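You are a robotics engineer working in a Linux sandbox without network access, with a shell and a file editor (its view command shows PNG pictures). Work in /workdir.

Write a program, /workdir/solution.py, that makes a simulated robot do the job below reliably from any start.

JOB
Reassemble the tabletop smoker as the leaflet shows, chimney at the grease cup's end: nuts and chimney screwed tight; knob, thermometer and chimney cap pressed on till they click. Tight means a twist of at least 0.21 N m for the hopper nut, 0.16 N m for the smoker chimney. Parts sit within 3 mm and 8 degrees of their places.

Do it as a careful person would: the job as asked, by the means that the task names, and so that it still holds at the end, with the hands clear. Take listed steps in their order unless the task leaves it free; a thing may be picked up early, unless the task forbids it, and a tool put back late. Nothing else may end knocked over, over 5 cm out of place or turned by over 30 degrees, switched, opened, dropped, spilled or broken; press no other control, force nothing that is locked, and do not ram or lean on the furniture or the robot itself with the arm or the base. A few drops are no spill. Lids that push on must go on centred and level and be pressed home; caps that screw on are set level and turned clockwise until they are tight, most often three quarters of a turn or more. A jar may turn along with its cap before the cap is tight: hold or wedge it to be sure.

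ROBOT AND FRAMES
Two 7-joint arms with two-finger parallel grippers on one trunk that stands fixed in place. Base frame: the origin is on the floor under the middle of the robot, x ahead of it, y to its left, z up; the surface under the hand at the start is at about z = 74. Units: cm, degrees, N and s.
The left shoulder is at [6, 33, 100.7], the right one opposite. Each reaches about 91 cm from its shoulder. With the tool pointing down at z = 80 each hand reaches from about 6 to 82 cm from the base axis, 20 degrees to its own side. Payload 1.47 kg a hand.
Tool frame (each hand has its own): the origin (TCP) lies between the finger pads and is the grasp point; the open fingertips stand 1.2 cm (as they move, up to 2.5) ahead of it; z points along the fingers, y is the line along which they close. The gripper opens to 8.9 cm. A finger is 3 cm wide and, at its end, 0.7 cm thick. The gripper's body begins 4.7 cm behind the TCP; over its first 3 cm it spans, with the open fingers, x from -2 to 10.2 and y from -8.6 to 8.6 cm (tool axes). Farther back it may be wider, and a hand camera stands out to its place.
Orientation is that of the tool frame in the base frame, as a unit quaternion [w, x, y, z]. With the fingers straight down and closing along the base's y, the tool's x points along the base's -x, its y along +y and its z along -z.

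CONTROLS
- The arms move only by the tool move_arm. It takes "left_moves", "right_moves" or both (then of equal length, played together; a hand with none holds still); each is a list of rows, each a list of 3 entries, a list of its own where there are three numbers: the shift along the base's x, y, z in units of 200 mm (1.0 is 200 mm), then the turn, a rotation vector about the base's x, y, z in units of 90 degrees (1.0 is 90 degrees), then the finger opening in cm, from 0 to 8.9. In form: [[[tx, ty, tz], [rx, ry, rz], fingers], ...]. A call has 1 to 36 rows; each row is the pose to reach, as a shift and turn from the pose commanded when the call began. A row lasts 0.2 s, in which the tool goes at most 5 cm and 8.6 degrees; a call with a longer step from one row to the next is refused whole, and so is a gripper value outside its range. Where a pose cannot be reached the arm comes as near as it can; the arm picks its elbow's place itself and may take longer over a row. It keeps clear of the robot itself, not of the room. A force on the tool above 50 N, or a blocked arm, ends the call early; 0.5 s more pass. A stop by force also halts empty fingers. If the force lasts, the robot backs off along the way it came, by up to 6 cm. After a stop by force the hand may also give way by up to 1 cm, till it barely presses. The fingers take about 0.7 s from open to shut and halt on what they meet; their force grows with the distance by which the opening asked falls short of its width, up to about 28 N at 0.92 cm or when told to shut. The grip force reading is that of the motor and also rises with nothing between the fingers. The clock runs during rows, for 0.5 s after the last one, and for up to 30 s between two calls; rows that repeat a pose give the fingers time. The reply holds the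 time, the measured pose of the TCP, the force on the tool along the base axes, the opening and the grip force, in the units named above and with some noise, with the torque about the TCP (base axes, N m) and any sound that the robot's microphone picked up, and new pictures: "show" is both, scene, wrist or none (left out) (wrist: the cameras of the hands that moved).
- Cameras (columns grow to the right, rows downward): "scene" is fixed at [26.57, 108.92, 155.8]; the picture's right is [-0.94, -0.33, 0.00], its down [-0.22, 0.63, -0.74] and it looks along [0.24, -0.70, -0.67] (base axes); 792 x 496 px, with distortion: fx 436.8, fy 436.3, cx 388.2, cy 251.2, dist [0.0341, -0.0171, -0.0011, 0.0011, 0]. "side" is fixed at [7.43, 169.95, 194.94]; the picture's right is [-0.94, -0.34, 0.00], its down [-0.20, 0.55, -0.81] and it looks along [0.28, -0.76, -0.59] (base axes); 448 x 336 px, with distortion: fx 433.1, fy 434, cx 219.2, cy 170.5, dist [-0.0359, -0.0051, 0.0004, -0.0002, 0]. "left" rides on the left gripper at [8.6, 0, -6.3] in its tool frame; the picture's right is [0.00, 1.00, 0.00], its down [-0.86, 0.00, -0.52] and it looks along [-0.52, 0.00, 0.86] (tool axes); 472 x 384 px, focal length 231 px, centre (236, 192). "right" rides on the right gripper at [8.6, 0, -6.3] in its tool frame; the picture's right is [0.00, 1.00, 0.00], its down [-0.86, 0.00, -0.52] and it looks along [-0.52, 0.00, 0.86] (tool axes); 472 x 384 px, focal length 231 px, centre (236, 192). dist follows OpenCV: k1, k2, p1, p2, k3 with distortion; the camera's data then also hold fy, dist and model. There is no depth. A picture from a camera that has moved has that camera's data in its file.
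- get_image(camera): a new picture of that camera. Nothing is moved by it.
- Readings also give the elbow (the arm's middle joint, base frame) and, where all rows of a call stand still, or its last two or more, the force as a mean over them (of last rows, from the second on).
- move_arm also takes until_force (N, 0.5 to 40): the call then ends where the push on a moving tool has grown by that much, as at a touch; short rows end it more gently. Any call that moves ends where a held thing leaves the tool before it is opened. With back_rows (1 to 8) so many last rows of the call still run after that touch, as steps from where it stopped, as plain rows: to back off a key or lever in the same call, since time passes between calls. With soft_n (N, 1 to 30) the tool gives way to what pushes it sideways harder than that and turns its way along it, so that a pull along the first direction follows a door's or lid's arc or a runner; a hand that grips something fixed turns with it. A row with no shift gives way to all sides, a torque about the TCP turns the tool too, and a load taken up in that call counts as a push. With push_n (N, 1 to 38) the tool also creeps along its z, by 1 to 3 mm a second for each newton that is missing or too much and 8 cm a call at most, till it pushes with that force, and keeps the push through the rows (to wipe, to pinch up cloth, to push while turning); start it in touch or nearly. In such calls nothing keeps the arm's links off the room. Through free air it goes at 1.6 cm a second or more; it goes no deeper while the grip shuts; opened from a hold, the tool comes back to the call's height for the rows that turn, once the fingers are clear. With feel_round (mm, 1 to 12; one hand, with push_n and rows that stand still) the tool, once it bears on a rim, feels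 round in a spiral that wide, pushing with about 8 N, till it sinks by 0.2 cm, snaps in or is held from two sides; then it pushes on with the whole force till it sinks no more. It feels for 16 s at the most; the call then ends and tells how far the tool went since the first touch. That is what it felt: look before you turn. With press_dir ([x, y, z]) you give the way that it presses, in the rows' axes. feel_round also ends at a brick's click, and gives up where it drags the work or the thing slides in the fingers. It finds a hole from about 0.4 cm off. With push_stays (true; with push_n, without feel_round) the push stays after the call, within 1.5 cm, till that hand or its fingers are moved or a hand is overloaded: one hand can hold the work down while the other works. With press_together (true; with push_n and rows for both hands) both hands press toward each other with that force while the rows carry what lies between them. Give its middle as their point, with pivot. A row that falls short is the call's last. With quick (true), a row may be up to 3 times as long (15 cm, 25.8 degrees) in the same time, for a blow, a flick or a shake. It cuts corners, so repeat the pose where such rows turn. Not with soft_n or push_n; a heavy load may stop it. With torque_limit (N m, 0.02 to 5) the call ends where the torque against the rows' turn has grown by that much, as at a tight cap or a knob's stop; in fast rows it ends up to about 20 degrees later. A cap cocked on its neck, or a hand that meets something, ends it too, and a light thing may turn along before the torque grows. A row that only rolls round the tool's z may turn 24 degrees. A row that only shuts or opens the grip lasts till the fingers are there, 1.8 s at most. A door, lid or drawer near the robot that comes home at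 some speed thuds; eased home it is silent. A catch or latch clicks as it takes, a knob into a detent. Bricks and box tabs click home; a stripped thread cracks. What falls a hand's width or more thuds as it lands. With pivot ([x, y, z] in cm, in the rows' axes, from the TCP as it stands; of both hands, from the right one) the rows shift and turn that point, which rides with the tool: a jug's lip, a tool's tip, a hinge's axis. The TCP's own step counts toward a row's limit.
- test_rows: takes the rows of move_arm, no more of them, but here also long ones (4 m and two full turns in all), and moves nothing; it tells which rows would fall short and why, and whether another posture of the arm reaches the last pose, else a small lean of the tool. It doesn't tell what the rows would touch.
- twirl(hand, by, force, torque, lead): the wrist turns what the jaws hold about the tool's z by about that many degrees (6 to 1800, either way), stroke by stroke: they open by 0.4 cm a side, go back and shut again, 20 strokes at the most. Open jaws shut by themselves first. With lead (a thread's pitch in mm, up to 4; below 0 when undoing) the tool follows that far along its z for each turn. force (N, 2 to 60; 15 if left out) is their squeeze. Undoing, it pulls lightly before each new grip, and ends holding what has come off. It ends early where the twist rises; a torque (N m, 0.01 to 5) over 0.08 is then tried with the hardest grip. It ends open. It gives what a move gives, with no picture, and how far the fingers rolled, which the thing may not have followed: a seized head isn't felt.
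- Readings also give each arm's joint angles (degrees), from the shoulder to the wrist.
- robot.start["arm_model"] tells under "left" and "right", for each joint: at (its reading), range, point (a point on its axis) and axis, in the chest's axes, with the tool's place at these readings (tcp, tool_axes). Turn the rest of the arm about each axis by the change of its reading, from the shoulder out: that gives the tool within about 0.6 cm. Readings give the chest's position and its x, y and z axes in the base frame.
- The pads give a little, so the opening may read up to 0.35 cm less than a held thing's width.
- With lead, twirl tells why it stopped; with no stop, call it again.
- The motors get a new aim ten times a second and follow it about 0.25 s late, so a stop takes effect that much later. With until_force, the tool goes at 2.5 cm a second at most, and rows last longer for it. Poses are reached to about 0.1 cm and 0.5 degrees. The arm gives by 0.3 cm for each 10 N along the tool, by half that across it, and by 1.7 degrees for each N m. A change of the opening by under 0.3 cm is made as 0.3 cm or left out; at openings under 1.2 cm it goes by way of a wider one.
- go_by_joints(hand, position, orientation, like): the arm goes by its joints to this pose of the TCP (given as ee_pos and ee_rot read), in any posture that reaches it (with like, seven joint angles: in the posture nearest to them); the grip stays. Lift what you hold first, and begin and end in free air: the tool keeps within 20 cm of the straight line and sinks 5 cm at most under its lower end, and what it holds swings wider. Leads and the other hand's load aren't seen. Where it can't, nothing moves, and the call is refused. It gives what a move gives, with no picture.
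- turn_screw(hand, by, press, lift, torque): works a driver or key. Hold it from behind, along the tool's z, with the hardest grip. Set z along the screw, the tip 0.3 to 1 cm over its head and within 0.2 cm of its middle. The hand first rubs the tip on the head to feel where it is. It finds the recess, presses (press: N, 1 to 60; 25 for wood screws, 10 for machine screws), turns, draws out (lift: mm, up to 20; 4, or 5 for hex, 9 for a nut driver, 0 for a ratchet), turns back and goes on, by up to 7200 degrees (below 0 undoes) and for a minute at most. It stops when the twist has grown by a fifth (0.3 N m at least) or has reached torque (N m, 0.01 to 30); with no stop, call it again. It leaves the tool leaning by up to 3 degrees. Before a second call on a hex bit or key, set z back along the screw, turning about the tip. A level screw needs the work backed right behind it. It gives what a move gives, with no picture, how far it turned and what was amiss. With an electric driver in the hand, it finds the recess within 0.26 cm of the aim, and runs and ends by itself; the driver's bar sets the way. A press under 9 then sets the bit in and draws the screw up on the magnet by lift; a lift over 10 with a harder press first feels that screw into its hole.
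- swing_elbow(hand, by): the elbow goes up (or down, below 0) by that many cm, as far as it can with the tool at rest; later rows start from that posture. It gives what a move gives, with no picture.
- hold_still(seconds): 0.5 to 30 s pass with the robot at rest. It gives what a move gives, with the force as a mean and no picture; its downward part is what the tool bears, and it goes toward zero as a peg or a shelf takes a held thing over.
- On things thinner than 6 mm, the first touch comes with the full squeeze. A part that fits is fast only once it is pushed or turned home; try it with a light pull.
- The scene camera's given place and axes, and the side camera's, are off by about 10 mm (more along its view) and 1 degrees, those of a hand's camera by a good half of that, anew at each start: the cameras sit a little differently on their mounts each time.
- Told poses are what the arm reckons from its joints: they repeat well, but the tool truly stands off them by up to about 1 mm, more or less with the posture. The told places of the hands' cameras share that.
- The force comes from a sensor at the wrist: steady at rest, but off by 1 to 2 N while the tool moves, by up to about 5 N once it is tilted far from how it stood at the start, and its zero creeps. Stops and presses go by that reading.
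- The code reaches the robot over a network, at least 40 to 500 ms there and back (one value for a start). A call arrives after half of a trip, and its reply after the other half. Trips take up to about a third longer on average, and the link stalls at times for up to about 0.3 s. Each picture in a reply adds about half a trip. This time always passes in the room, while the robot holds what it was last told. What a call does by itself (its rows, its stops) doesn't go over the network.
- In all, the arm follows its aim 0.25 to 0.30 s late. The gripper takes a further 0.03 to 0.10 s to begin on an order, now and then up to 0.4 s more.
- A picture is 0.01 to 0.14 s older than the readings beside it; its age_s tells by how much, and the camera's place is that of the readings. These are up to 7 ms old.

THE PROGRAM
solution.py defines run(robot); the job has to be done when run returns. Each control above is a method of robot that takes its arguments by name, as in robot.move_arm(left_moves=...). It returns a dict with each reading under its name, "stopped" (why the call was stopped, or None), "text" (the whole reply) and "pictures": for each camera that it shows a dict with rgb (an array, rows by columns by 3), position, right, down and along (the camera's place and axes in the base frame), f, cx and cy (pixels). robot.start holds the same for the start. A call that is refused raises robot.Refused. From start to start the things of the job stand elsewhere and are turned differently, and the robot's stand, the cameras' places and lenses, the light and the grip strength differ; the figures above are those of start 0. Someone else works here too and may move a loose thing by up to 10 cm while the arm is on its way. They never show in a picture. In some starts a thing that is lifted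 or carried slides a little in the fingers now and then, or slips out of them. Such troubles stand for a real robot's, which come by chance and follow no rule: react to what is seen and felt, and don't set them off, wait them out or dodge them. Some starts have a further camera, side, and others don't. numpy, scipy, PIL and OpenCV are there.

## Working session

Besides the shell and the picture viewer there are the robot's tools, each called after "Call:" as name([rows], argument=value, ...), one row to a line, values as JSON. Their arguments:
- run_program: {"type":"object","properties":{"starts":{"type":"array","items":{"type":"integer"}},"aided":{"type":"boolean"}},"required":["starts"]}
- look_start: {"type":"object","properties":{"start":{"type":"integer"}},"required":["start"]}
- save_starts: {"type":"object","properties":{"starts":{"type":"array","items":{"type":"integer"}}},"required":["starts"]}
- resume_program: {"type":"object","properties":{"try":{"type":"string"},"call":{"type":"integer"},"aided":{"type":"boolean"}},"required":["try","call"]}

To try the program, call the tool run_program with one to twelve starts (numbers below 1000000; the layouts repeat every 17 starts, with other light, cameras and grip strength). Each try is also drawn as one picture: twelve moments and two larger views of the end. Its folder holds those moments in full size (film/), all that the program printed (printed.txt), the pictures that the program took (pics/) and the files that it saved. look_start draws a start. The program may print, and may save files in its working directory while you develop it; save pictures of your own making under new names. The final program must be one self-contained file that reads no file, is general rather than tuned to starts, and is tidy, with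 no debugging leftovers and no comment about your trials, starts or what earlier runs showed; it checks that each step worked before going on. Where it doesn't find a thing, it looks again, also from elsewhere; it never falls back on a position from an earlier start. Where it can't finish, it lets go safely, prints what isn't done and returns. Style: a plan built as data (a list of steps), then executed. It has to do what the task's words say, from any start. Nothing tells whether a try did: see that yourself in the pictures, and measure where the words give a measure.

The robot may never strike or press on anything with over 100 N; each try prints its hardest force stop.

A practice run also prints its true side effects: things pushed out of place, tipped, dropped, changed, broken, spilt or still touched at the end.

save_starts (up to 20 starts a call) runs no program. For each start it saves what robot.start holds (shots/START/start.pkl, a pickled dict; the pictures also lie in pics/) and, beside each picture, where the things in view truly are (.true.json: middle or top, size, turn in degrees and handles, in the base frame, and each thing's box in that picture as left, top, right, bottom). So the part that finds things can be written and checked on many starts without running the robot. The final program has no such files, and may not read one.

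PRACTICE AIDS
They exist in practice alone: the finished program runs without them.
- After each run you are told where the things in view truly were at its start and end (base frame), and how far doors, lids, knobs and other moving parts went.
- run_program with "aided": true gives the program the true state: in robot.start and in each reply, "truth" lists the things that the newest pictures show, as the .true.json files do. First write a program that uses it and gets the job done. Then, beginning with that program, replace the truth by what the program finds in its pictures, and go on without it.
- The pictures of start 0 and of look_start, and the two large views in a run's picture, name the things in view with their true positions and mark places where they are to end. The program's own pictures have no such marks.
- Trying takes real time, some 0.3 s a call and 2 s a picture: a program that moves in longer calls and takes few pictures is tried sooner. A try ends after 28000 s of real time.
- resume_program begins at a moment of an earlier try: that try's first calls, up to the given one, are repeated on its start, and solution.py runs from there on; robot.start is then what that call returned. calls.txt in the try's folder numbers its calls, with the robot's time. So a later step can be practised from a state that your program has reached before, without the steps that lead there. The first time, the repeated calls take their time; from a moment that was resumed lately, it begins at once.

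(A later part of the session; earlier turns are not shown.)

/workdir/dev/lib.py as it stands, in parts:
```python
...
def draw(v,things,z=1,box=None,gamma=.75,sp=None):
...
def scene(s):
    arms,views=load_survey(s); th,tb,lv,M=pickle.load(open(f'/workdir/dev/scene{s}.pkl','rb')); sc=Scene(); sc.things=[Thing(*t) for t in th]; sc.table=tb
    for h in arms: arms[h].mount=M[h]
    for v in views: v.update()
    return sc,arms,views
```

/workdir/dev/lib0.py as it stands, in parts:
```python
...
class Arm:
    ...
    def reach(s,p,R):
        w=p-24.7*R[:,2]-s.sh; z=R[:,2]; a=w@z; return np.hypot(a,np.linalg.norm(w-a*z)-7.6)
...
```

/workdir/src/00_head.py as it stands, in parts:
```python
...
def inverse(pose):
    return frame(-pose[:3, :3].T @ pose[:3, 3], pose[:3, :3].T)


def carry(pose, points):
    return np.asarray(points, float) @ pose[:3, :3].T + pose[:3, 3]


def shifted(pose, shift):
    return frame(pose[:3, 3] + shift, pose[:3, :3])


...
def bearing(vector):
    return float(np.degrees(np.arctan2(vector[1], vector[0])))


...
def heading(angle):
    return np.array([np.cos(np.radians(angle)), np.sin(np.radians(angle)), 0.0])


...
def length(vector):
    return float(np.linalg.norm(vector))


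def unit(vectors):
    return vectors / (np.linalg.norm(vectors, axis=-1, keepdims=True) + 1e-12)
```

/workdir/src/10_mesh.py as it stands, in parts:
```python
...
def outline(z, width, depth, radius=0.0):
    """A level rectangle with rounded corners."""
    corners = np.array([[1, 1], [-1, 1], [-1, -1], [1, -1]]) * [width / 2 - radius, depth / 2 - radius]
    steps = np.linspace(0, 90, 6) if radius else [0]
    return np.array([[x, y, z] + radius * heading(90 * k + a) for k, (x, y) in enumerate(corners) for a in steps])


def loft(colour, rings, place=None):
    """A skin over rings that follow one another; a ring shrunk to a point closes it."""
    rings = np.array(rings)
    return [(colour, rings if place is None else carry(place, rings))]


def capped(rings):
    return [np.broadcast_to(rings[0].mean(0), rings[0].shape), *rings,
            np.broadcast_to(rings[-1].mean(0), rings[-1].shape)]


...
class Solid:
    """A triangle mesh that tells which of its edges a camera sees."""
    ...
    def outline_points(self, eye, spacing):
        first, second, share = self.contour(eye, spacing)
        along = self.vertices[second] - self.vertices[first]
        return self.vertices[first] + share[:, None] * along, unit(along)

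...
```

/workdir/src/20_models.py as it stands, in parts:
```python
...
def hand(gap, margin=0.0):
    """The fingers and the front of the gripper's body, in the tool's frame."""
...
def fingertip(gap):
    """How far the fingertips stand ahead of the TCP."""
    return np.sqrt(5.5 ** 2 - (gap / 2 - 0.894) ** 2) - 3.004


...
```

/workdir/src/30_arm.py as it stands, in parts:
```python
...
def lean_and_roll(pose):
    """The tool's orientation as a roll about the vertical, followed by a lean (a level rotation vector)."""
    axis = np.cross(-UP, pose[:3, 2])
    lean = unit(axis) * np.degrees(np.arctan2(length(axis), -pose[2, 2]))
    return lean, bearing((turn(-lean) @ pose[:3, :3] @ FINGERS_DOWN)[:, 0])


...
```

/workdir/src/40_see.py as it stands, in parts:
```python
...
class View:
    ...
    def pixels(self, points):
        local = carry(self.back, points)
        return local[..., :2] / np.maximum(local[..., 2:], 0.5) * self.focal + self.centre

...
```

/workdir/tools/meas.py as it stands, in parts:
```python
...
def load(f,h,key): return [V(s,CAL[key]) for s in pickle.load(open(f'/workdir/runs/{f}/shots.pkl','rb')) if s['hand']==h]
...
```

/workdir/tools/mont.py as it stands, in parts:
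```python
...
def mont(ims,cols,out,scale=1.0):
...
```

```bash
cd /workdir && cat src/50_scene.py dev/lib.py dev/log.py dev/det.py dev/e1.py dev/e2.py dev/both.sh
```

```text
# ---------------------------------------------------------------- what lies where

WORKSPACE = (10, -85), (125, 95)
SEARCH_ORDER = (["smoker", "hood"],
                ["pan", "grate", "grate", "hopper", "cover", "guard", "baffle", "cradle", "stand"],
                ["leaflet"],
                ["nut", "nut", "motor", "fan", "knob", "cup", "pot", "plate", "cap", "thermometer"],
                ["chimney", "auger"])


class Thing:
    def __init__(self, kind, pose):
        self.kind, self.solid, self.pose = kind, SOLIDS[kind], pose
        self.fitted = self.held = False

    @property
    def middle(self):
        return carry(self.pose, self.solid.middle)

    def covers(self, point):
        return cv2.pointPolygonTest(footprint(self.solid, self.pose), tuple(map(float, point[:2])), False) > 0


def resting_freedom(kind, pose, scale=1.0):
    """How a thing that rests on the table may differ from a pose; the auger may lean on its cradle."""
    radius = SOLIDS[kind].radius
    shift = scale * min(0.2 + radius / 25, 0.7)
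    if kind == "auger":
        return np.c_[spread([shift] * 3, (0, 5 * scale, 3 * scale), turn([0, 0, yaw_of(pose)])),
                     np.kron([1, 200], pose[:3, 0]) * shift]
    return spread((shift, shift, 0), (0, 0, min(np.degrees(shift / radius), 6)))


class Scene:
    def __init__(self):
        self.things, self.table, self.level = [], None, TABLE

    def all(self, kind):
        return [thing for thing in self.things if thing.kind == kind]

    def blockers(self, *but):
        return [(thing.solid, thing.pose) for thing in self.things if thing not in but]

    def find_table(self, views):
        chart = Chart(views, *WORKSPACE, 0.5)
        wood = cv2.morphologyEx((chart.layer(TABLE)[WOOD] - chart.layer(TABLE)[BLUE] > 90).astype(np.uint8), cv2.MORPH_OPEN, np.ones((5, 5)))
        _, labels, sizes, _ = cv2.connectedComponentsWithStats(wood)
        cells = np.argwhere((sizes[:, cv2.CC_STAT_AREA] > 150)[labels] & (wood > 0))
        self.table = cv2.boxPoints(cv2.minAreaRect((chart.low + chart.cell * cells).astype(np.float32)))

    def judge(self, kind, pose, views, but=None):
        """Fit a thing near a pose; gives how convincing that is, and the pose."""
        solid, blockers = SOLIDS[kind], self.blockers(but)
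        views = best_views(views, solid, pose, 3, blockers)
        if not views:
            return 0.0, pose
        pose, edges = fit(solid, pose, views, resting_freedom(kind, pose), blockers)
        if kind in ("auger", "leaflet"):
            pose, edges = fit(solid, pose, views, resting_freedom(kind, pose), blockers)
        return edges * (0.3 + 0.7 * colour_match(solid, pose, views, blockers)), pose

    def search(self, kinds, views, low, high, but=None):
        """Look for things of these kinds where no other thing is; gives the best explanation, thing by thing."""
        charts, guesses = {}, []
        for kind in sorted(set(kinds)):
            solid = SOLIDS[kind]
            cell = 0.3 if solid.radius < 5.5 else 0.5 if solid.radius < 12 else 0.9
            if cell not in charts:
                charts[cell] = chart = Chart(views, low, high, cell)
                chart.free = cv2.dilate(chart.inside(self.table).astype(np.uint8), np.ones((3, 3))) > 0
                for thing in self.things:
                    if thing is not but and thing.kind != "cradle":
                        chart.free &= ~chart.inside(footprint(thing.solid, thing.pose))
            found = sorted((c for rest in RESTS[kind] for c in charts[cell].candidates(solid, *rest, 5)), key=lambda c: -c[0])
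            poses = [pose for score, pose in found[:6] if score > 0.4 * found[0][0]]
            if kind in ("hood", "chimney"):
                poses += [nudged(pose, np.r_[2 * (carry(pose, 3.25 * UP) - pose[:3, 3]) * [1, 1, 0], 0, 0, 180]) for pose in poses]
            guesses += [(*self.judge(kind, pose, views, but), kind) for pose in poses]
        wanted, result = list(kinds), []
        for score, pose, kind in sorted(guesses, key=lambda guess: -guess[0]):
            thing = Thing(kind, pose)
            if kind in wanted and score > 0.15 and not any(t.covers(thing.middle) or thing.covers(t.middle) for t in result):
                thing.score = score
                thing.rival = max([0] + [s for s, p, k in guesses if k == kind and length(p[:3, 3] - pose[:3, 3]) > 2 and s < score])
                wanted.remove(kind)
                result.append(thing)
        return result

    def survey(self, views):
        """Find every thing that is still missing; gives the kinds that were not found."""
        self.find_table(views)
        missing = []
        for kinds in SEARCH_ORDER:
            wanted = [kind for k, kind in enumerate(kinds) if kinds[:k].count(kind) >= len(self.all(kind))]
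            found = self.search(wanted, views, self.table.min(0) - 6, self.table.max(0) + 6)
            self.things += found
            missing += [kind for kind in set(wanted) if len(self.all(kind)) < kinds.count(kind)]
        return missing

    def adjust(self, views, arms):
        """Refine the cameras' mounts, the table's height and the poses of all things together."""
        things = [thing for thing in self.things if thing.kind not in ("leaflet", "auger", "cradle", "stand")]
        so_far = np.zeros(13 + 3 * len(things))
        for reach in (3, 2, 1.5, 1.2):
            rows = []
            for view in views:
                first = 6 * arms.index(view.arm)
                for k, thing in enumerate(things):
                    misses, weights, rates = edge_evidence(view, thing.solid, thing.pose, reach, self.blockers(thing))
                    whole = np.zeros((len(misses), len(so_far)), np.float32)
                    whole[:, first:first + 6] = camera_rates(view, thing.pose, rates)
                    whole[:, 12] = rates[:, 2]
                    whole[:, 13 + 3 * k:16 + 3 * k] = rates[:, [0, 1, 5]]
                    rows.append((whole, misses, weights))
            step = robust_step(*map(np.concatenate, zip(*rows)), reach, so_far)
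            so_far += step
            for k, arm in enumerate(arms):
                arm.mount = arm.mount @ nudged(np.eye(4), step[6 * k:6 * k + 6])
            for thing, (x, y, yaw) in zip(things, step[13:].reshape(-1, 3)):
                thing.pose = nudged(thing.pose, np.array([x, y, step[12], 0, 0, yaw]))
            self.level += step[12]
            for view in views:
                view.update()
import glob,time,pickle
for f in sorted(glob.glob('/workdir/src/[0-8]*.py')): exec(compile(open(f).read(),f,'exec'))
from tools.logs import read,decode,survey
from tools.mont import mont
import json
def truth(s):
    out={}
    for f in glob.glob(f'/workdir/shots/{s%17}/pics/*.true.json'):
        for o in json.load(open(f))['things']: out[(o['name'],tuple(o['centre']))]=o
    return list(out.values())
KIND={'pellet auger':'auger','auger motor':'motor','draft fan':'fan','small pellet hopper':'hopper','hopper guard':'guard','hopper cover':'cover','fire pot':'pot','burn plate':'plate','heat baffle':'baffle','small drip pan':'pan','half grate':'grate','grease cup':'cup','smoker hood':'hood','control knob':'knob','hopper nut':'nut'}
class FakeRobot:
    def __init__(s,d): s.start=d
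def load_survey(s,path=None):
    L=read(path or survey(s)[0]); rb=FakeRobot(L[0][2]); arms={h:Arm(rb,h) for h in('left','right')}; views=[]
    for n,k,d in L:
        for h in arms:
            if h in d['pictures']: arms[h].read(decode(d)); views.append(View(arms[h]))
    try: M=pickle.load(open('/workdir/dev/mounts.pkl','rb'))
    except: M={}
    for h,a in arms.items():
        vs=[v for v in views if v.arm is a]
        if (s,h) not in M: M[s,h]=mount_from_features(vs); pickle.dump(M,open('/workdir/dev/mounts.pkl','wb'))
        a.mount=M[s,h]
        for v in vs: v.update()
        a.wood=wood_tone(vs)
    return arms,views
def draw(v,things,z=1,box=None,gamma=.75,sp=None):
    lo,hi=(np.array([0,0]),np.array([472,384])) if box is None else box
    im=cv2.resize((255*(v.rgb[lo[1]:hi[1],lo[0]:hi[0],::-1]/255.)**gamma).astype(np.uint8),None,fx=z,fy=z,interpolation=cv2.INTER_CUBIC)
    for k,(S,pose) in enumerate(things):
        P,D=S.outline_points(carry(inverse(pose),v.eye),sp or length(v.eye-pose[:3,3])/60/z)
        if not len(P): continue
        P=carry(pose,P); P=P[v.shows(P,[t for j,t in enumerate(things) if j!=k])]
        for p in (v.pixels(P)-lo+.5)*z-.5: cv2.circle(im,tuple(np.round(p).astype(int).tolist()),0,(0,255,0),-1)
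    return im
def crop(v,S,pose,size=160,others=()):
    uv=v.pixels(carry(pose,S.vertices)); lo=np.maximum(uv.min(0)-8,0).astype(int); hi=np.minimum(uv.max(0)+8,[472,384]).astype(int)
    if (hi-lo).min()<8: return np.zeros((8,8,3),np.uint8)
    return draw(v,[(S,pose),*others],size/(hi-lo).max(),(lo,hi))
def scene(s):
    arms,views=load_survey(s); th,tb,lv,M=pickle.load(open(f'/workdir/dev/scene{s}.pkl','rb')); sc=Scene(); sc.things=[Thing(*t) for t in th]; sc.table=tb
    for h in arms: arms[h].mount=M[h]
    for v in views: v.update()
    return sc,arms,views


# ---- development only
import pickle as _pk, time as _time, sys as _sys
class _Log:
    def __init__(s,r):
        s._r=r; s.start=r.start; s.Refused=r.Refused; s._f=open('log.pkl','wb'); s._t=open('log.txt','w'); s._n=0; s._dump('start',{},r.start); s._t0=_time.time()
    def _dump(s,name,k,d):
        e=dict(d); e['pictures']={c:{**p,'rgb':cv2.imencode('.png',p['rgb'])[1]} for c,p in d.get('pictures',{}).items()}
        _pk.dump((name,k,e),s._f); s._f.flush()
    def note(s,*a):
        s._t.write('# '+' '.join(str(x) for x in a)+'\n'); s._t.flush()
    def __getattr__(s,name):
        def call(**k):
            s._n+=1
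            try: d=getattr(s._r,name)(**k)
            except s.Refused as e:
                s._t.write(f'{s._n} {name} REFUSED {e}\n'); _pk.dump((name,k,str(e)),s._f); raise
            s._dump(name,k,d)
            h=k.get('hand') or k.get('camera') or ('left' if 'left_moves' in k else 'right' if 'right_moves' in k else '')
            o='right' if h=='left' else 'left' if h else 'zzz'
            txt=' | '.join(l.replace(h+'_','') for l in d['text'].split('\n') if not l.startswith((o+'_',o+' joints','chest',h+' joints',h+'_elbow',h+'_ee_rot')))
            kk={a:(len(b) if a.endswith('moves') else b) for a,b in k.items()}
            s._t.write(f'{s._n} [{_time.time()-s._t0:.0f}] {name} {kk} {txt}\n'); s._t.flush()
            return d
        return call
_run=run
def run(robot):
    global LOG
    LOG=_Log(robot); c=_time.process_time()
    try: _run(LOG)
    finally: print('real %.0f cpu %.0f'%(_time.time()-LOG._t0,_time.process_time()-c))
from dev.lib import *
import sys
def do(s,path=None):
    t=time.time(); arms,views=load_survey(s,path); sc=Scene(); miss=sc.survey(views); t1=time.time(); m0=[a.mount.copy() for a in arms.values()]
    sc.adjust(views,list(arms.values()))
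    errs=[]
    for o in truth(s):
        k=KIND[o['name']]; ts=sc.all(k)
        if not ts: continue
        th=min(ts,key=lambda t:length(t.middle[:2]-o['centre'][:2])); e=th.middle[:2]-o['centre'][:2]; per=RESTS[k][0][1]
        ey=wrap(yaw_of(th.pose)-o['yaw'],180) if per else 0
        errs.append((k,e,ey))
    good=np.array([e for k,e,y in errs if length(e)<.25])
    sm=sc.all('smoker')[0].pose
    print(s,'%.0f+%.0fs'%(t1-t,time.time()-t1),miss or '','lvl %.2f'%sc.level,'bias',good.mean(0).round(2),'sd',good.std(0).round(2),'BAD',[(k,e.round(1).tolist(),round(y)) for k,e,y in errs if length(e)>.25 or abs(y)>2],
      'weak',[(t.kind,round(t.score,2),round(t.rival,2)) for t in sc.things if t.score<.3 or (t.rival>.75*t.score and t.kind not in('nut','grate'))])
    if '-v' in sys.argv: print('    smoker',sm[:2,3].round(2),round(yaw_of(sm),2),' '.join('%s %s%s'%(k,((sc.all(k)[0].middle if k!='leaflet' else sc.all(k)[0].pose[:,3])[:2]-sm[:2,3]).round(1),round(yaw_of(sc.all(k)[0].pose)) if k=='leaflet' else 'L' if tilt_of(sc.all(k)[0].pose)>40 else '') for k in('thermometer','chimney','cap','leaflet') if sc.all(k)),(sc.table.min(0)-sm[:2,3]).round(),(sc.table.max(0)-sm[:2,3]).round())
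    pickle.dump(([(t.kind,t.pose) for t in sc.things],sc.table,sc.level,{h:a.mount for h,a in arms.items()}),open(f'/workdir/dev/scene{s}.pkl','wb'))
    return sc,arms,views
if __name__=='__main__':
    for s in [int(a) for a in sys.argv[1:] if a[0]!='-']: do(s)
def run(robot):
    arms={s:Arm(robot,s) for s in('left','right')}
    def camera_at(x,y,z,roll,pitch):
        return frame([x,y,z],tool_axes(roll,pitch-CAMERA_PITCH)@CAMERA[:3,:3])@inverse(CAMERA)
    L,R=arms['left'],arms['right']
    Q=dict(step=7,angle=15,quick=True)
    L.move([frame([38,50,110],tool_axes(100))],**Q)
    for x,y,z,roll,pitch in [(40,-50,107,250,5),(42,-26,107,200,20),(42,-2,107,270,5),(60,2,109,215,-8),(60,-14,107,130,-5),(68,-28,107,180,-12),(66,-50,107,170,-12)]:
        print(R.move([camera_at(x,y,z,roll,pitch)],rest=3,show='wrist',**Q),R.joints)
    R.move([frame([38,-50,110],tool_axes(220))],**Q)
    for x,y,z,roll,pitch in [(40,62,107,130,5),(42,38,107,160,20),(42,14,107,90,5),(60,6,109,145,-8),(60,22,107,230,-5),(68,32,107,180,-12),(66,58,107,200,-12)]:
        print(L.move([camera_at(x,y,z,roll,pitch)],rest=3,show='wrist',**Q),L.joints)
def run(robot):
    import pickle
    rng=np.random.default_rng(int(abs(robot.start['left_ee_pos'][1])*100)); out=[]
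    arms={s:Arm(robot,s) for s in('left','right')}
    Q=dict(step=7,angle=15,quick=True)
    for a in arms.values(): a.move([frame([40,a.sign*45,105],tool_axes(180))],**Q)
    for i in range(420):
        a=arms[('left','right')[i%2]]
        mode=rng.integers(3)
        while True:
            x,y=rng.uniform(20,95),rng.uniform(-65,75); r=np.hypot(x-6,y-a.shoulder[1]); az=bearing([x-6,y-a.shoulder[1]])
            if (mode==0 and r<38) or (mode==1 and 62<r<88) or (mode==2 and r<70): break
        z=rng.choice([76,78,84,90,97,104]) if x>45 else rng.choice([76,78,84,90])
        tilt=rng.choice([0,0,15,30,45,55]); d=az+rng.uniform(-60,60) if mode==1 else rng.uniform(0,360)
        axes=tool_axes(d,tilt) if rng.random()<.5 else tool_axes(d+180,-tilt)
        P=frame([x,y,z],axes); path=[p for p,_ in a.between([shifted(P,[0,0,4]),P],6,14)]
        if len(path)>36: continue
        rows=[];last=a.aim;acc=np.zeros(3)
        try: rep=robot.test_rows(**a.rows(path)); txt=rep['text']
        except robot.Refused as e: txt='REF '+str(e)
        out.append((a.side,P,len(path),txt,a.roll_for(P)-az-180))
    pickle.dump(out,open('reach.pkl','wb'))
export OMP_NUM_THREADS=1 OPENBLAS_NUM_THREADS=1
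(python -m $@ 1 2 3 4 5 6 7 8 > /tmp/a.txt 2>&1 & python -m $@ 9 10 11 12 13 14 15 16 > /tmp/b.txt 2>&1; wait); cat /tmp/a.txt /tmp/b.txt
```

View /workdir/start0/pics/000_scene.png

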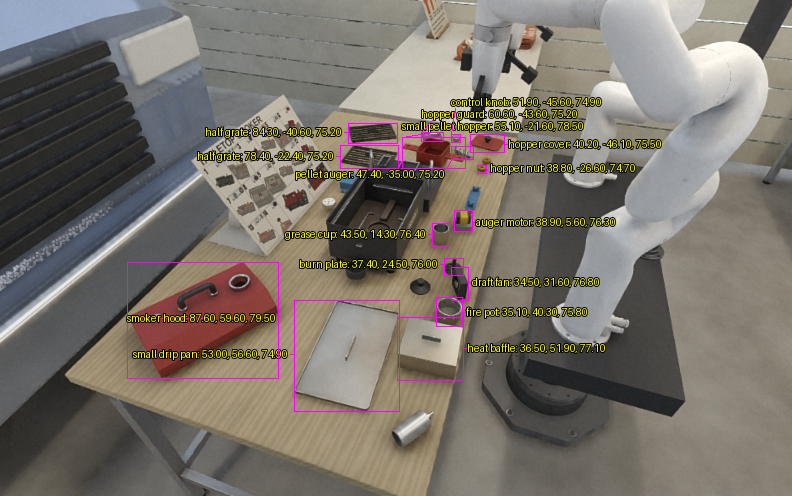

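```bash
cd /workdir && ls runs | tr '\n' ' ' && cat tools/logs.py tools/mont.py && python - <<'E'
import pickle,re,collections
R=[]
for s in range(3): R+=pickle.load(open(f'runs/011_start{s}/reach.pkl','rb'))
c=collections.Counter(re.sub(r'[-\d.]+','#',r[3])[:260] for r in R)
for k,v in c.most_common(14): print(v,k.replace('\n',' | '))
E
```

```text
002_start0 003_start0 004_start0 005_start0 006_start0 006_start8 007_start0 008_start0 008_start17 009_start1 009_start2 009_start3 009_start4 010_start10 010_start11 010_start12 010_start13 010_start14 010_start15 010_start16 010_start5 010_start6 010_start7 010_start8 010_start9 011_start0 011_start1 011_start2 import pickle, cv2, glob, json, numpy as np
def read(path):
    out=[]
    with open(path if path.endswith('.pkl') else path+'/log.pkl','rb') as f:
        while True:
            try: n,k,d=pickle.load(f)
            except (EOFError,pickle.UnpicklingError): break
            out.append((n,k,d))
    return out
def decode(d):
    d=dict(d); d['pictures']={c:{**p,'rgb':cv2.imdecode(p['rgb'],1)} for c,p in d['pictures'].items()}; return d
def survey(s):
    return glob.glob(f'/workdir/runs/009_start{s}') + glob.glob(f'/workdir/runs/01[01]_start{s}')
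def truth(s):
    out={}
    for f in glob.glob(f'/workdir/shots/{s%17}/**/*.true.json',recursive=True):
        t=json.load(open(f))
        for o in (t if isinstance(t,list) else t.get('things',t)): out[(o['name'],tuple(o.get('middle',o.get('top'))))]=o
    return list(out.values())
import cv2,numpy as np,sys
def mont(ims,cols,out,scale=1.0):
    ims=[cv2.imread(i) if isinstance(i,str) else i for i in ims]
    if scale!=1: ims=[cv2.resize(i,None,fx=scale,fy=scale,interpolation=cv2.INTER_CUBIC if scale>1 else cv2.INTER_AREA) for i in ims]
    h=max(i.shape[0] for i in ims); w=max(i.shape[1] for i in ims)
    rows=(len(ims)+cols-1)//cols
    M=np.zeros((rows*h,cols*w,3),np.uint8)
    for k,i in enumerate(ims):
        if i.ndim==2: i=cv2.cvtColor(i,cv2.COLOR_GRAY2BGR)
        M[(k//cols)*h:(k//cols)*h+i.shape[0],(k%cols)*w:(k%cols)*w+i.shape[1]]=i
    cv2.imwrite(out,M)
if __name__=='__main__':
    mont(sys.argv[4:],int(sys.argv[2]),sys.argv[1],float(sys.argv[3]))
957 every row is in reach
26 left hand would fall short: row #, #, #, # (row #: the arm is stretched; short by # cm and # degrees; no clear posture reaches the last pose from here)
24 right hand would fall short: row #, #, #, # (row #: the arm is stretched; short by # cm and # degrees; no clear posture reaches the last pose from here)
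21 right hand would fall short: row #, #, # (row #: the arm is stretched; short by # cm and # degrees; no clear posture reaches the last pose from here)
20 left hand would fall short: row #, #, # (row #: the arm is stretched; short by # cm and # degrees; no clear posture reaches the last pose from here; it does with the tool turned by [#, #, #] degrees about the base axes)
20 right hand would fall short: row #, # (row #: the arm is stretched; short by # cm and # degrees; no clear posture reaches the last pose from here; it does with the tool turned by [#, #, #] degrees about the base axes)
17 left hand would fall short: row #, # (row #: the arm is stretched; short by # cm and # degrees; no clear posture reaches the last pose from here; it does with the tool turned by [#, #, #] degrees about the base axes)
15 left hand would fall short: row #, #, # (row #: the arm is stretched; short by # cm and # degrees; no clear posture reaches the last pose from here)
13 right hand would fall short: row #, #, # (row #: the arm is stretched; short by # cm and # degrees; no clear posture reaches the last pose from here; it does with the tool turned by [#, #, #] degrees about the base axes)
11 right hand would fall short: row #, #, #, #, # (row #: the arm is stretched; short by # cm and # degrees; no clear posture reaches the last pose from here)
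10 left hand would fall short: row # (row #: the arm is stretched; short by # cm and # degrees; another posture of the arm reaches the last pose)
8 left hand would fall short: row #, #, #, #, # (row #: the arm is stretched; short by # cm and # degrees; no clear posture reaches the last pose from here)
8 left hand would fall short: row #, # (row #: the arm is stretched; short by # cm and # degrees; no clear posture reaches the last pose from here)
8 right hand would fall short: row # (row #: the arm is stretched; short by # cm and # degrees; another posture of the arm reaches the last pose)
```

```bash
cd /workdir && python - <<'E'
from dev.lib import *
import re
R=[]
for s in range(3): R+=pickle.load(open(f'runs/011_start{s}/reach.pkl','rb'))
def wrist(side,P):
    sh=np.array([6,33 if side=='left' else -33,100.7]); z=P[:3,2]; w=P[:3,3]-24.7*z; t=sh-w; t=unit(t-z*(t@z)); return length(w+7.6*t-sh), w-sh
rows=[]
for side,P,n,txt,dr in R:
    ok='every row' in txt; d,w=wrist(side,P); d2,_=wrist(side,shifted(P,[0,0,4]))
    rows.append((max(d,d2),ok,side,P,txt,dr,w,n))
import collections
for lo in np.arange(61,67,.5):
    q=[r for r in rows if lo<=r[0]<lo+.5]; print(lo,len(q),sum(r[1] for r in q))
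for d,ok,side,P,txt,dr,w,n in sorted(rows,key=lambda r:r[0]):
    if not ok and d<64.2:
        lean,roll=lean_and_roll(P); az=bearing(P[:2,3]-[6,33 if side=='left' else -33]); out=P[:3,2]@heading(az); sidew=P[:3,2]@heading(az+90)
        print('%.0f'%d,side[0],P[:3,3].round(),'rw %.0f'%length(w[:2]),'tilt out %.0f side %.0f'%(np.degrees(np.arcsin(out)),np.degrees(np.arcsin(sidew))),'dr %.0f'%dr,n,re.sub(r'.*would fall short: ','',txt)[:110])
E
```

```text
61.0 17 15
61.5 9 8
62.0 13 12
62.5 10 9
63.0 8 8
63.5 10 10
64.0 21 19
64.5 11 11
65.0 7 3
65.5 16 0
66.0 7 0
66.5 10 0
2 l [20. 19. 84.] rw 6 tilt out 42 side 12 dr -163 20 row 13, 14, 15, 16, 17, 18, 19, 20 (row 13: joint 2, 4 at its end (1 is at the shoulder); short by 0.9 cm and 
4 r [ 21. -10.  90.] rw 7 tilt out 55 side 4 dr -175 14 row 10, 11, 12, 13, 14 (row 10: the arm would meet the robot's body; short by 1.1 cm and 3.0 degrees; no clear
4 l [20. 23. 78.] rw 8 tilt out 49 side 18 dr -158 19 row 10, 11, 12, 13, 14, 15, 16, 17, 18, 19 (row 10: joint 2, 4 at its end (1 is at the shoulder); short by 0.6
4 l [21. 31. 76.] rw 5 tilt out 55 side -2 dr 177 18 row 10, 11, 12, 13, 14, 15, 16, 17, 18 (row 10: joint 2, 4 at its end (1 is at the shoulder); short by 1.3 cm 
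5 l [21. 34. 76.] rw 7 tilt out 52 side 12 dr -165 17 row 9, 10, 11, 12, 13, 14, 15, 16, 17 (row 9: joint 2, 4 at its end (1 is at the shoulder); short by 0.7 cm an
5 l [28. 18. 84.] rw 10 tilt out 50 side 17 dr 21 7 row 5, 6, 7 (row 5: joint 2, 4 at its end (1 is at the shoulder); short by 5.8 cm and 10.0 degrees; no clear p
6 l [32. 32. 84.] rw 9 tilt out 45 side 5 dr -174 17 row 13, 14, 15, 16, 17 (row 13: joint 2, 4 at its end (1 is at the shoulder); short by 0.5 cm and 3.0 degrees;
6 l [29. 39. 90.] rw 10 tilt out 48 side 21 dr 26 8 row 7, 8 (row 7: joint 4 at its end (1 is at the shoulder); short by 2.5 cm and 10.0 degrees; no clear posture
6 l [26. 43. 78.] rw 11 tilt out 28 side -10 dr -20 6 row 5, 6 (row 5: joint 2, 4 at its end (1 is at the shoulder); short by 5.3 cm and 6.0 degrees; no clear postu
6 r [ 25. -21.  78.] rw 9 tilt out 41 side 16 dr 23 9 row 7, 8, 9 (row 7: joint 2, 4 at its end (1 is at the shoulder); short by 4.7 cm and 9.0 degrees; no clear po
6 r [ 21. -31.  76.] rw 13 tilt out 8 side -13 dr 120 12 row 10, 11, 12 (row 10: joint 2, 4 at its end (1 is at the shoulder); short by 1.7 cm and 6.0 degrees; another
6 l [28. 45. 84.] rw 13 tilt out 44 side -26 dr 148 18 row 14, 15, 16, 17, 18 (row 14: joint 2, 4 at its end (1 is at the shoulder); short by 0.9 cm and 8.0 degrees;
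6 l [20. 20. 90.] rw 3 tilt out 45 side -4 dr 174 14 row 11, 12, 13, 14 (row 11: the arm would meet the robot's body; short by 1.8 cm and 7.0 degrees; no clear pos
7 l [24. 35. 76.] rw 6 tilt out 30 side 2 dr -175 16 row 11, 12, 13, 14, 15, 16 (row 11: joint 2, 4 at its end (1 is at the shoulder); short by 0.7 cm and 3.0 degr
7 r [ 20. -41.  76.] rw 14 tilt out 7 side -13 dr -61 9 row 8, 9 (row 8: joint 2, 4 at its end (1 is at the shoulder); short by 2.2 cm and 6.0 degrees; another postur
8 l [23. 50. 90.] rw 10 tilt out 42 side -14 dr -20 7 row 6, 7 (row 6: joint 2, 4 at its end (1 is at the shoulder); short by 3.1 cm and 8.0 degrees; another postur
8 l [30. 46. 84.] rw 14 tilt out 45 side 24 dr -151 14 row 12, 13, 14 (row 12: joint 4 at its end (1 is at the shoulder); short by 1.3 cm and 8.0 degrees; no clear p
8 l [27. 41. 76.] rw 3 tilt out 55 side -4 dr 175 19 row 11, 12, 13, 14, 15, 16, 17, 18, 19 (row 11: joint 2, 4 at its end (1 is at the shoulder); short by 0.4 cm 
8 l [24. 34. 78.] rw 13 tilt out 40 side 30 dr -142 15 row 10, 11, 12, 13, 14, 15 (row 10: joint 2, 4 at its end (1 is at the shoulder); short by 2.1 cm and 10.0 deg
8 l [20. 17. 84.] rw 15 tilt out 38 side -33 dr 138 12 row 11, 12 (row 11: joint 2, 4 at its end (1 is at the shoulder); short by 3.6 cm and 10.0 degrees; another po
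8 l [20. 32. 76.] rw 15 tilt out 0 side 0 dr -52 7 row 6, 7 (row 6: joint 2, 4 at its end (1 is at the shoulder); short by 2.0 cm and 3.0 degrees; another postur
8 r [ 27. -30.  78.] rw 15 tilt out 15 side -2 dr -8 7 row 6, 7 (row 6: joint 4 at its end (1 is at the shoulder); short by 2.2 cm and 1.0 degrees; another posture o
8 r [ 22. -45.  78.] rw 15 tilt out 14 side 6 dr -155 16 row 14, 15, 16 (row 14: joint 4, 7 at its end (1 is at the shoulder); short by 0.6 cm and 3.0 degrees; another
8 l [20. 29. 76.] rw 15 tilt out 0 side 0 dr -118 11 row 10, 11 (row 10: joint 2, 4 at its end (1 is at the shoulder); short by 1.9 cm and 7.0 degrees; another pos
9 l [32. 43. 84.] rw 8 tilt out 54 side -6 dr 173 19 row 14, 15, 16, 17, 18, 19 (row 14: joint 4 at its end (1 is at the shoulder); short by 0.6 cm and 5.0 degrees
9 l [24. 33. 84.] rw 15 tilt out 36 side -35 dr 135 15 row 13, 14, 15 (row 13: joint 2, 4 at its end (1 is at the shoulder); short by 2.0 cm and 11.0 degrees; anothe
9 r [ 21. -35.  76.] rw 15 tilt out 0 side 0 dr 21 7 row 6, 7 (row 6: joint 2, 4 at its end (1 is at the shoulder); short by 1.0 cm and 0.0 degrees; another postur
9 r [ 20. -35.  78.] rw 14 tilt out 0 side 0 dr 115 9 row 8, 9 (row 8: joint 2, 4 at its end (1 is at the shoulder); short by 1.0 cm and 3.0 degrees; no clear postu
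9 l [29. 21. 78.] rw 15 tilt out 29 side -7 dr 166 14 row 12, 13, 14 (row 12: the arm would meet the robot's body; short by 1.9 cm and 8.0 degrees; another posture 
9 l [25. 32. 76.] rw 16 tilt out 7 side 13 dr 60 7 row 6, 7 (row 6: joint 2, 4 at its end (1 is at the shoulder); short by 0.8 cm and 1.0 degrees; another postur
10 l [26. 42. 78.] rw 16 tilt out 14 side 6 dr 25 6 row 6 (row 6: joint 4 at its end (1 is at the shoulder); short by 4.1 cm and 0.0 degrees; another posture of t
10 l [33. 34. 78.] rw 15 tilt out 29 side -6 dr -12 6 row 5 (row 5: the arm would meet the robot's body; short by 2.6 cm and 3.0 degrees; another posture of the arm
10 l [24. 51. 76.] rw 14 tilt out 29 side -7 dr -13 7 row 6, 7 (row 6: the arm would meet the robot's body; short by 5.0 cm and 8.0 degrees; another posture of the 
10 l [24. 15. 76.] rw 11 tilt out 41 side 15 dr 21 9 row 5, 6, 7, 8, 9 (row 5: joint 2, 4 at its end (1 is at the shoulder); short by 0.4 cm and 1.0 degrees; anoth
10 r [22. -3. 90.] rw 15 tilt out 54 side -9 dr -11 9 row 7, 8, 9 (row 7: joint 2, 4 at its end (1 is at the shoulder); short by 1.9 cm and 3.0 degrees; another pos
10 r [ 23. -31.  76.] rw 17 tilt out 0 side 0 dr 160 13 row 13 (row 13: joint 2, 4 at its end (1 is at the shoulder); short by 1.9 cm and 1.0 degrees; no clear postur
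11 l [22. 12. 76.] rw 16 tilt out 28 side -11 dr 158 11 row 9, 10, 11 (row 9: the arm would meet the robot's body; short by 1.8 cm and 4.0 degrees; another posture of
11 l [30. 45. 78.] rw 7 tilt out 55 side -4 dr 176 20 row 13, 14, 15, 16, 17, 18, 19, 20 (row 13: joint 4 at its end (1 is at the shoulder); short by 0.3 cm and 2.0
11 r [ 23. -23.  84.] rw 13 tilt out 15 side 2 dr -171 13 row 12, 13 (row 12: the arm would meet the robot's body; short by 2.1 cm and 9.0 degrees; another posture of t
11 l [25. 13. 76.] rw 15 tilt out 38 side -21 dr 150 12 row 10, 11, 12 (row 10: the arm would meet the robot's body; short by 2.8 cm and 7.0 degrees; another posture 
11 l [26. 28. 76.] rw 16 tilt out 36 side 35 dr 44 8 row 5, 6, 7, 8 (row 5: joint 4 at its end (1 is at the shoulder); short by 3.2 cm and 6.0 degrees; another pos
12 r [ 26. -52.  76.] rw 13 tilt out 42 side 13 dr 19 6 row 4, 5, 6 (row 4: the arm would meet the robot's body; short by 1.0 cm and 2.0 degrees; another posture of t
12 l [23. 28. 78.] rw 18 tilt out 0 side 0 dr 133 10 row 10 (row 10: the arm would meet the robot's body; short by 1.0 cm and 0.0 degrees; another posture of the a
12 l [27. 26. 76.] rw 17 tilt out 34 side 37 dr -133 16 row 10, 11, 12, 13, 14, 15, 16 (row 10: joint 4 at its end (1 is at the shoulder); short by 0.9 cm and 4.0 deg
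14 r [ 24. -22.  76.] rw 21 tilt out 0 side 0 dr 168 16 row 14, 15, 16 (row 14: the arm would meet the robot's body; short by 0.0 cm and 4.0 degrees; another posture 
15 r [22. -9. 90.] rw 21 tilt out 35 side -36 dr 134 19 row 17, 18, 19 (row 17: joint 4, 7 at its end (1 is at the shoulder); short by 0.6 cm and 86.0 degrees; anothe
15 r [ 21. -31.  90.] rw 17 tilt out 27 side 43 dr -124 14 row 13, 14 (row 13: the arm would meet the robot's body; short by 1.5 cm and 7.0 degrees; no clear posture rea
15 r [ 22. -35.  84.] rw 16 tilt out 0 side 0 dr 161 13 row 13 (row 13: the arm would meet the robot's body; short by 3.4 cm and 0.0 degrees; another posture of the a
16 r [ 20. -26.  76.] rw 21 tilt out 16 side -50 dr -70 9 row 8, 9 (row 8: the arm would meet the robot's body; short by 3.9 cm and 7.0 degrees; no clear posture reache
17 l [23. 16. 76.] rw 24 tilt out 0 side 0 dr -154 16 row 14, 15, 16 (row 14: the arm would meet the robot's body; short by 0.1 cm and 8.0 degrees; another posture 
19 r [ 25. -17.  76.] rw 26 tilt out 13 side -42 dr 108 15 row 15 (row 15: the arm would meet the robot's body; short by 0.6 cm and 0.0 degrees; no clear posture reaches
21 l [20. 23. 76.] rw 26 tilt out 2 side -55 dr 92 10 row 10 (row 10: the arm would meet the robot's body; short by 0.4 cm and 0.0 degrees; no clear posture reaches
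34 l [29. -5. 76.] rw 41 tilt out 15 side 41 dr -111 17 row 17 (row 17: the arm would meet the robot's body; short by 0.4 cm and 0.0 degrees; no clear posture reaches
44 r [24.  4. 90.] rw 47 tilt out -15 side 3 dr 169 19 row 14, 15 (row 14: the arm would meet the robot's body; short by 0.0 cm and 6.0 degrees; another posture of t
48 r [25. 28. 78.] rw 54 tilt out 30 side -40 dr -52 14 row 13, 14 (row 13: the arm would meet the other arm; short by 5.5 cm and 4.0 degrees; no clear posture reache
50 r [44. 16. 78.] rw 57 tilt out 11 side -10 dr 140 16 row 15, 16 (row 15: joint 7 at its end (1 is at the shoulder); short by 0.1 cm and 8.0 degrees; another postur
50 r [ 70. -58. 104.] rw 52 tilt out 43 side 12 dr -163 18 row 17 (row 17: the arm is stretched; short by 1.4 cm and 230.0 degrees; another posture of the arm reaches th
51 r [33. 26. 76.] rw 57 tilt out 26 side -44 dr 122 19 row 18, 19 (row 18: the arm would meet the robot's body; short by 0.5 cm and 45.0 degrees; another posture of 
52 l [ 20. -31.  76.] rw 60 tilt out 15 side 1 dr 3 15 row 14, 15 (row 14: the arm would meet the robot's body; short by 2.3 cm and 2.0 degrees; no clear posture rea
54 r [36. 21. 78.] rw 62 tilt out 0 side 0 dr 119 14 row 13, 14 (row 13: joint 7 at its end (1 is at the shoulder); short by 0.6 cm and 28.0 degrees; another postu
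55 r [38. 30. 78.] rw 62 tilt out 21 side -20 dr 137 18 row 16, 17, 18 (row 16: the arm would meet the robot's body; short by 0.3 cm and 24.0 degrees; another posture
55 l [ 63. -14. 104.] rw 57 tilt out 44 side 8 dr -168 20 row 17 (row 17: the arm is stretched; short by 2.1 cm and 212.0 degrees; another posture of the arm reaches th
56 r [77. -2. 84.] rw 62 tilt out 43 side -12 dr 163 18 row 17 (row 17: the arm is stretched; short by 2.7 cm and 249.0 degrees; another posture of the arm reaches th
56 l [82. 12. 84.] rw 62 tilt out 45 side 0 dr -179 19 row 17 (row 17: the arm is stretched; short by 2.1 cm and 221.0 degrees; another posture of the arm reaches th
57 r [39. 32. 90.] rw 63 tilt out 27 side -33 dr 130 19 row 17, 18, 19 (row 17: the arm would meet the robot's body; short by 0.4 cm and 32.0 degrees; another posture
57 r [ 84. -52.  84.] rw 60 tilt out 55 side 5 dr -174 19 row 18 (row 18: the arm is stretched; short by 2.0 cm and 253.0 degrees; another posture of the arm reaches th
57 r [27. 23. 84.] rw 64 tilt out -4 side -45 dr -96 13 row 12, 13 (row 12: the arm would meet the other arm; short by 3.6 cm and 2.0 degrees; no clear posture reache
57 l [ 41. -21.  76.] rw 65 tilt out 0 side 0 dr -157 17 row 14, 15 (row 14: joint 7 at its end (1 is at the shoulder); short by 0.1 cm and 10.0 degrees; another postu
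58 l [ 25. -39.  78.] rw 65 tilt out 29 side 41 dr -127 20 row 17, 18, 19, 20 (row 17: the arm would meet the other arm; short by 4.6 cm and 344.0 degrees; no clear post
59 l [ 31. -39.  90.] rw 65 tilt out 29 side 31 dr -134 19 row 16, 17, 18, 19 (row 16: the arm would meet the robot's body; short by 0.5 cm and 39.0 degrees; another pos
60 r [28. 30. 84.] rw 67 tilt out 0 side 0 dr 129 16 row 14, 15, 16 (row 14: joint 7 at its end (1 is at the shoulder); short by 0.5 cm and 31.0 degrees; another p
60 r [29. 34. 76.] rw 68 tilt out 8 side -12 dr 124 17 row 15, 16, 17 (row 15: the arm would meet the robot's body; short by 0.6 cm and 40.0 degrees; another posture
61 r [24. 41. 78.] rw 67 tilt out 27 side -43 dr 124 20 row 15, 16, 17, 18, 19, 20 (row 15: the arm would meet the other arm; short by 0.3 cm and 1.0 degrees; no clea
61 l [ 30. -31.  76.] rw 68 tilt out 0 side 0 dr -122 15 row 14, 15 (row 14: joint 7 at its end (1 is at the shoulder); short by 0.6 cm and 35.0 degrees; another postu
61 l [ 29. -25.  78.] rw 69 tilt out -8 side 44 dr 101 14 row 13, 14 (row 13: the arm would meet the other arm; short by 5.8 cm and 4.0 degrees; no clear posture reache
61 r [52. 26. 76.] rw 69 tilt out 14 side -4 dr 163 18 row 15, 16, 17 (row 15: joint 7 at its end (1 is at the shoulder); short by 0.1 cm and 9.0 degrees; another po
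62 l [ 23. -23.  90.] rw 66 tilt out -16 side -24 dr -124 18 row 16, 17, 18 (row 16: joint 7 at its end (1 is at the shoulder); short by 0.4 cm and 35.0 degrees; another p
62 r [ 48.  11. 104.] rw 61 tilt out 0 side 0 dr 156 16 row 14, 15 (row 14: joint 7 at its end (1 is at the shoulder); short by 0.1 cm and 7.0 degrees; another postur
63 l [ 47. -40. 104.] rw 66 tilt out 47 side 21 dr -154 21 row 17 (row 17: the arm is stretched; short by 3.2 cm and 253.0 degrees; another posture of the arm reaches th
64 l [ 33. -43.  78.] rw 71 tilt out 29 side 41 dr 54 17 row 15, 16, 17 (row 15: the arm would meet the other arm; short by 3.9 cm and 3.0 degrees; no clear posture re
```

```bash
cd /workdir && python - <<'E'
from dev.lib import *
ims=[]
im=cv2.imread('start0/pics/000_scene.png'); ims.append(cv2.resize(im[0:130,440:580],None,fx=4,fy=4,interpolation=cv2.INTER_CUBIC))
sc,arms,views=scene(3)
v=views[1]
S=Solid(hand(v.gap)); v.clear[:]=1
for box in [((90,240),(200,350))]:
    b=(np.array(box[0]),np.array(box[1]))
    ims.append(draw(v,[],5,b,gamma=.5)); ims.append(draw(v,[(S,v.tool)],5,b,gamma=.5,sp=.15))
mont(ims,3,'v/a.png')
E
ls runs/010_start7 runs/010_start7/film | head -30
```

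```text
runs/010_start7:
calls.txt
film
film.png
log.pkl
log.txt
pics
printed.txt
solution.py

runs/010_start7/film:
00_0s.png
01_7s.png
02_12s.png
03_12s.png
04_19s.png
05_24s.png
06_30s.png
07_36s.png
08_42s.png
09_42s.png
10_47s.png
11_48s.png
```

View /workdir/v/a.png

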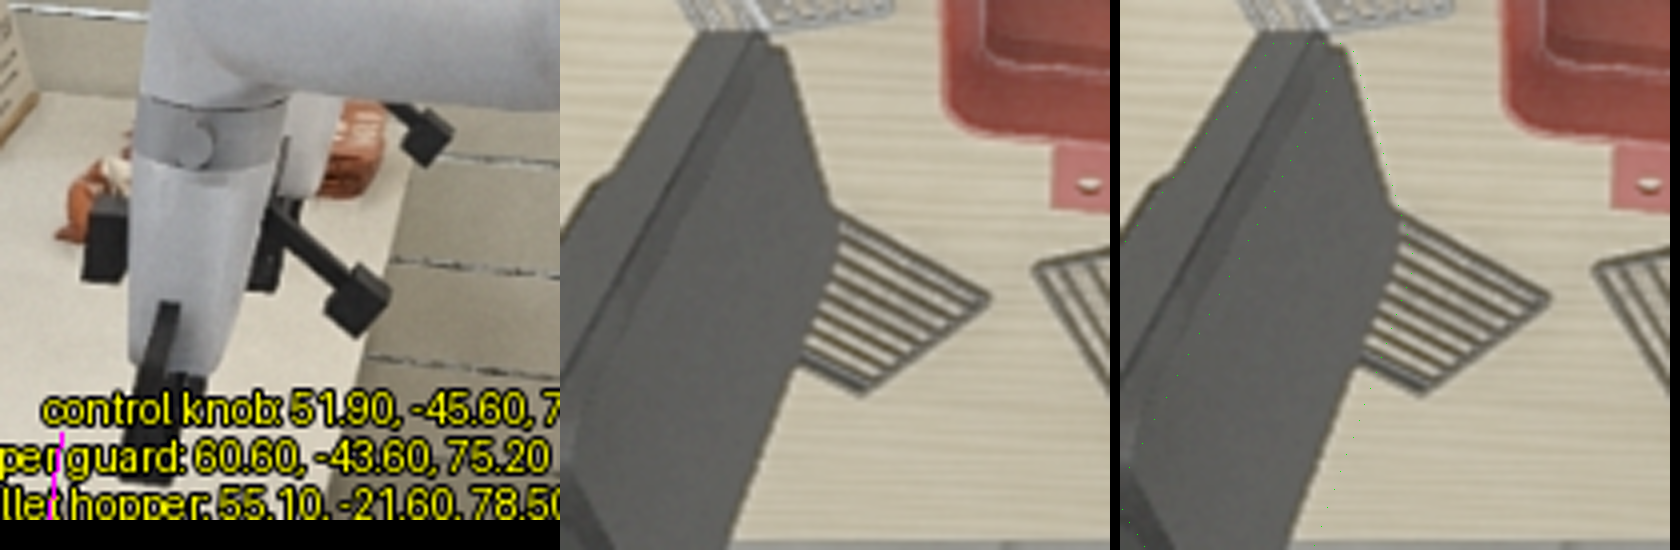

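```bash
cd /workdir && cat > dev/fing.py <<'E'
from dev.lib import *
import copy
def fingers(gap,p):
    w0,w1,tip0,tip1,th0,slope,inset=p
    tip=fingertip(gap); sk=[]
    for k in SIGNS:
        def section(z,a,b,inner,outer): return outline(z,a+b,outer-inner)+[(a-b)/2,k*(gap+inner+outer)/2,0]
        sk+=loft(DARK,capped([section(tip-3.3,w0,w1,inset,th0+slope),section(tip+tip0,w0,w1,inset,th0)]))
    return sk
D=[]
for s in range(1,17):
    sc,arms,views=scene(s)
    for a in arms.values():
        vs=[v for v in views if v.arm is a]; v=copy.copy(vs[0]); v.rgb=np.percentile([x.rgb for x in vs],70,axis=0).astype(np.uint8); v.gap=np.mean([x.gap for x in vs]); v.clear=np.ones_like(v.clear); D.append(v)
print([round(v.gap,3) for v in D])
pickle.dump([(v.rgb,v.gap,inverse(v.tool)@v.pose) for v in D],open('dev/fing.pkl','wb'))
ims=[]
for v in D[:8]:
    for b in [((100,250),(170,340)),((300,250),(370,340))]:
        lo,hi=np.array(b); im=draw(v,[],5,(lo,hi),gamma=.55)
        S=Solid(fingers(v.gap,[1.55,1.55,0,0,.7,.34,0])); P,_=S.outline_points(carry(inverse(v.tool),v.eye),.12)
        for p in (v.pixels(carry(v.tool,P))-lo+.5)*5-.5: cv2.circle(im,tuple(np.round(p).astype(int).tolist()),1,(0,255,0),-1)
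        ims.append(im)
mont(ims[:8],4,'v/a.png')
E
python -m dev.fing
```

```text
[np.float64(8.89), np.float64(8.89), np.float64(8.89), np.float64(8.89), np.float64(8.88), np.float64(8.88), np.float64(8.89), np.float64(8.89), np.float64(8.88), np.float64(8.88), np.float64(8.87), np.float64(8.87), np.float64(8.87), np.float64(8.87), np.float64(8.87), np.float64(8.87), np.float64(8.87), np.float64(8.87), np.float64(8.88), np.float64(8.88), np.float64(8.88), np.float64(8.88), np.float64(8.89), np.float64(8.89), np.float64(8.87), np.float64(8.87), np.float64(8.88), np.float64(8.88), np.float64(8.89), np.float64(8.89), np.float64(8.88), np.float64(8.88)]
```

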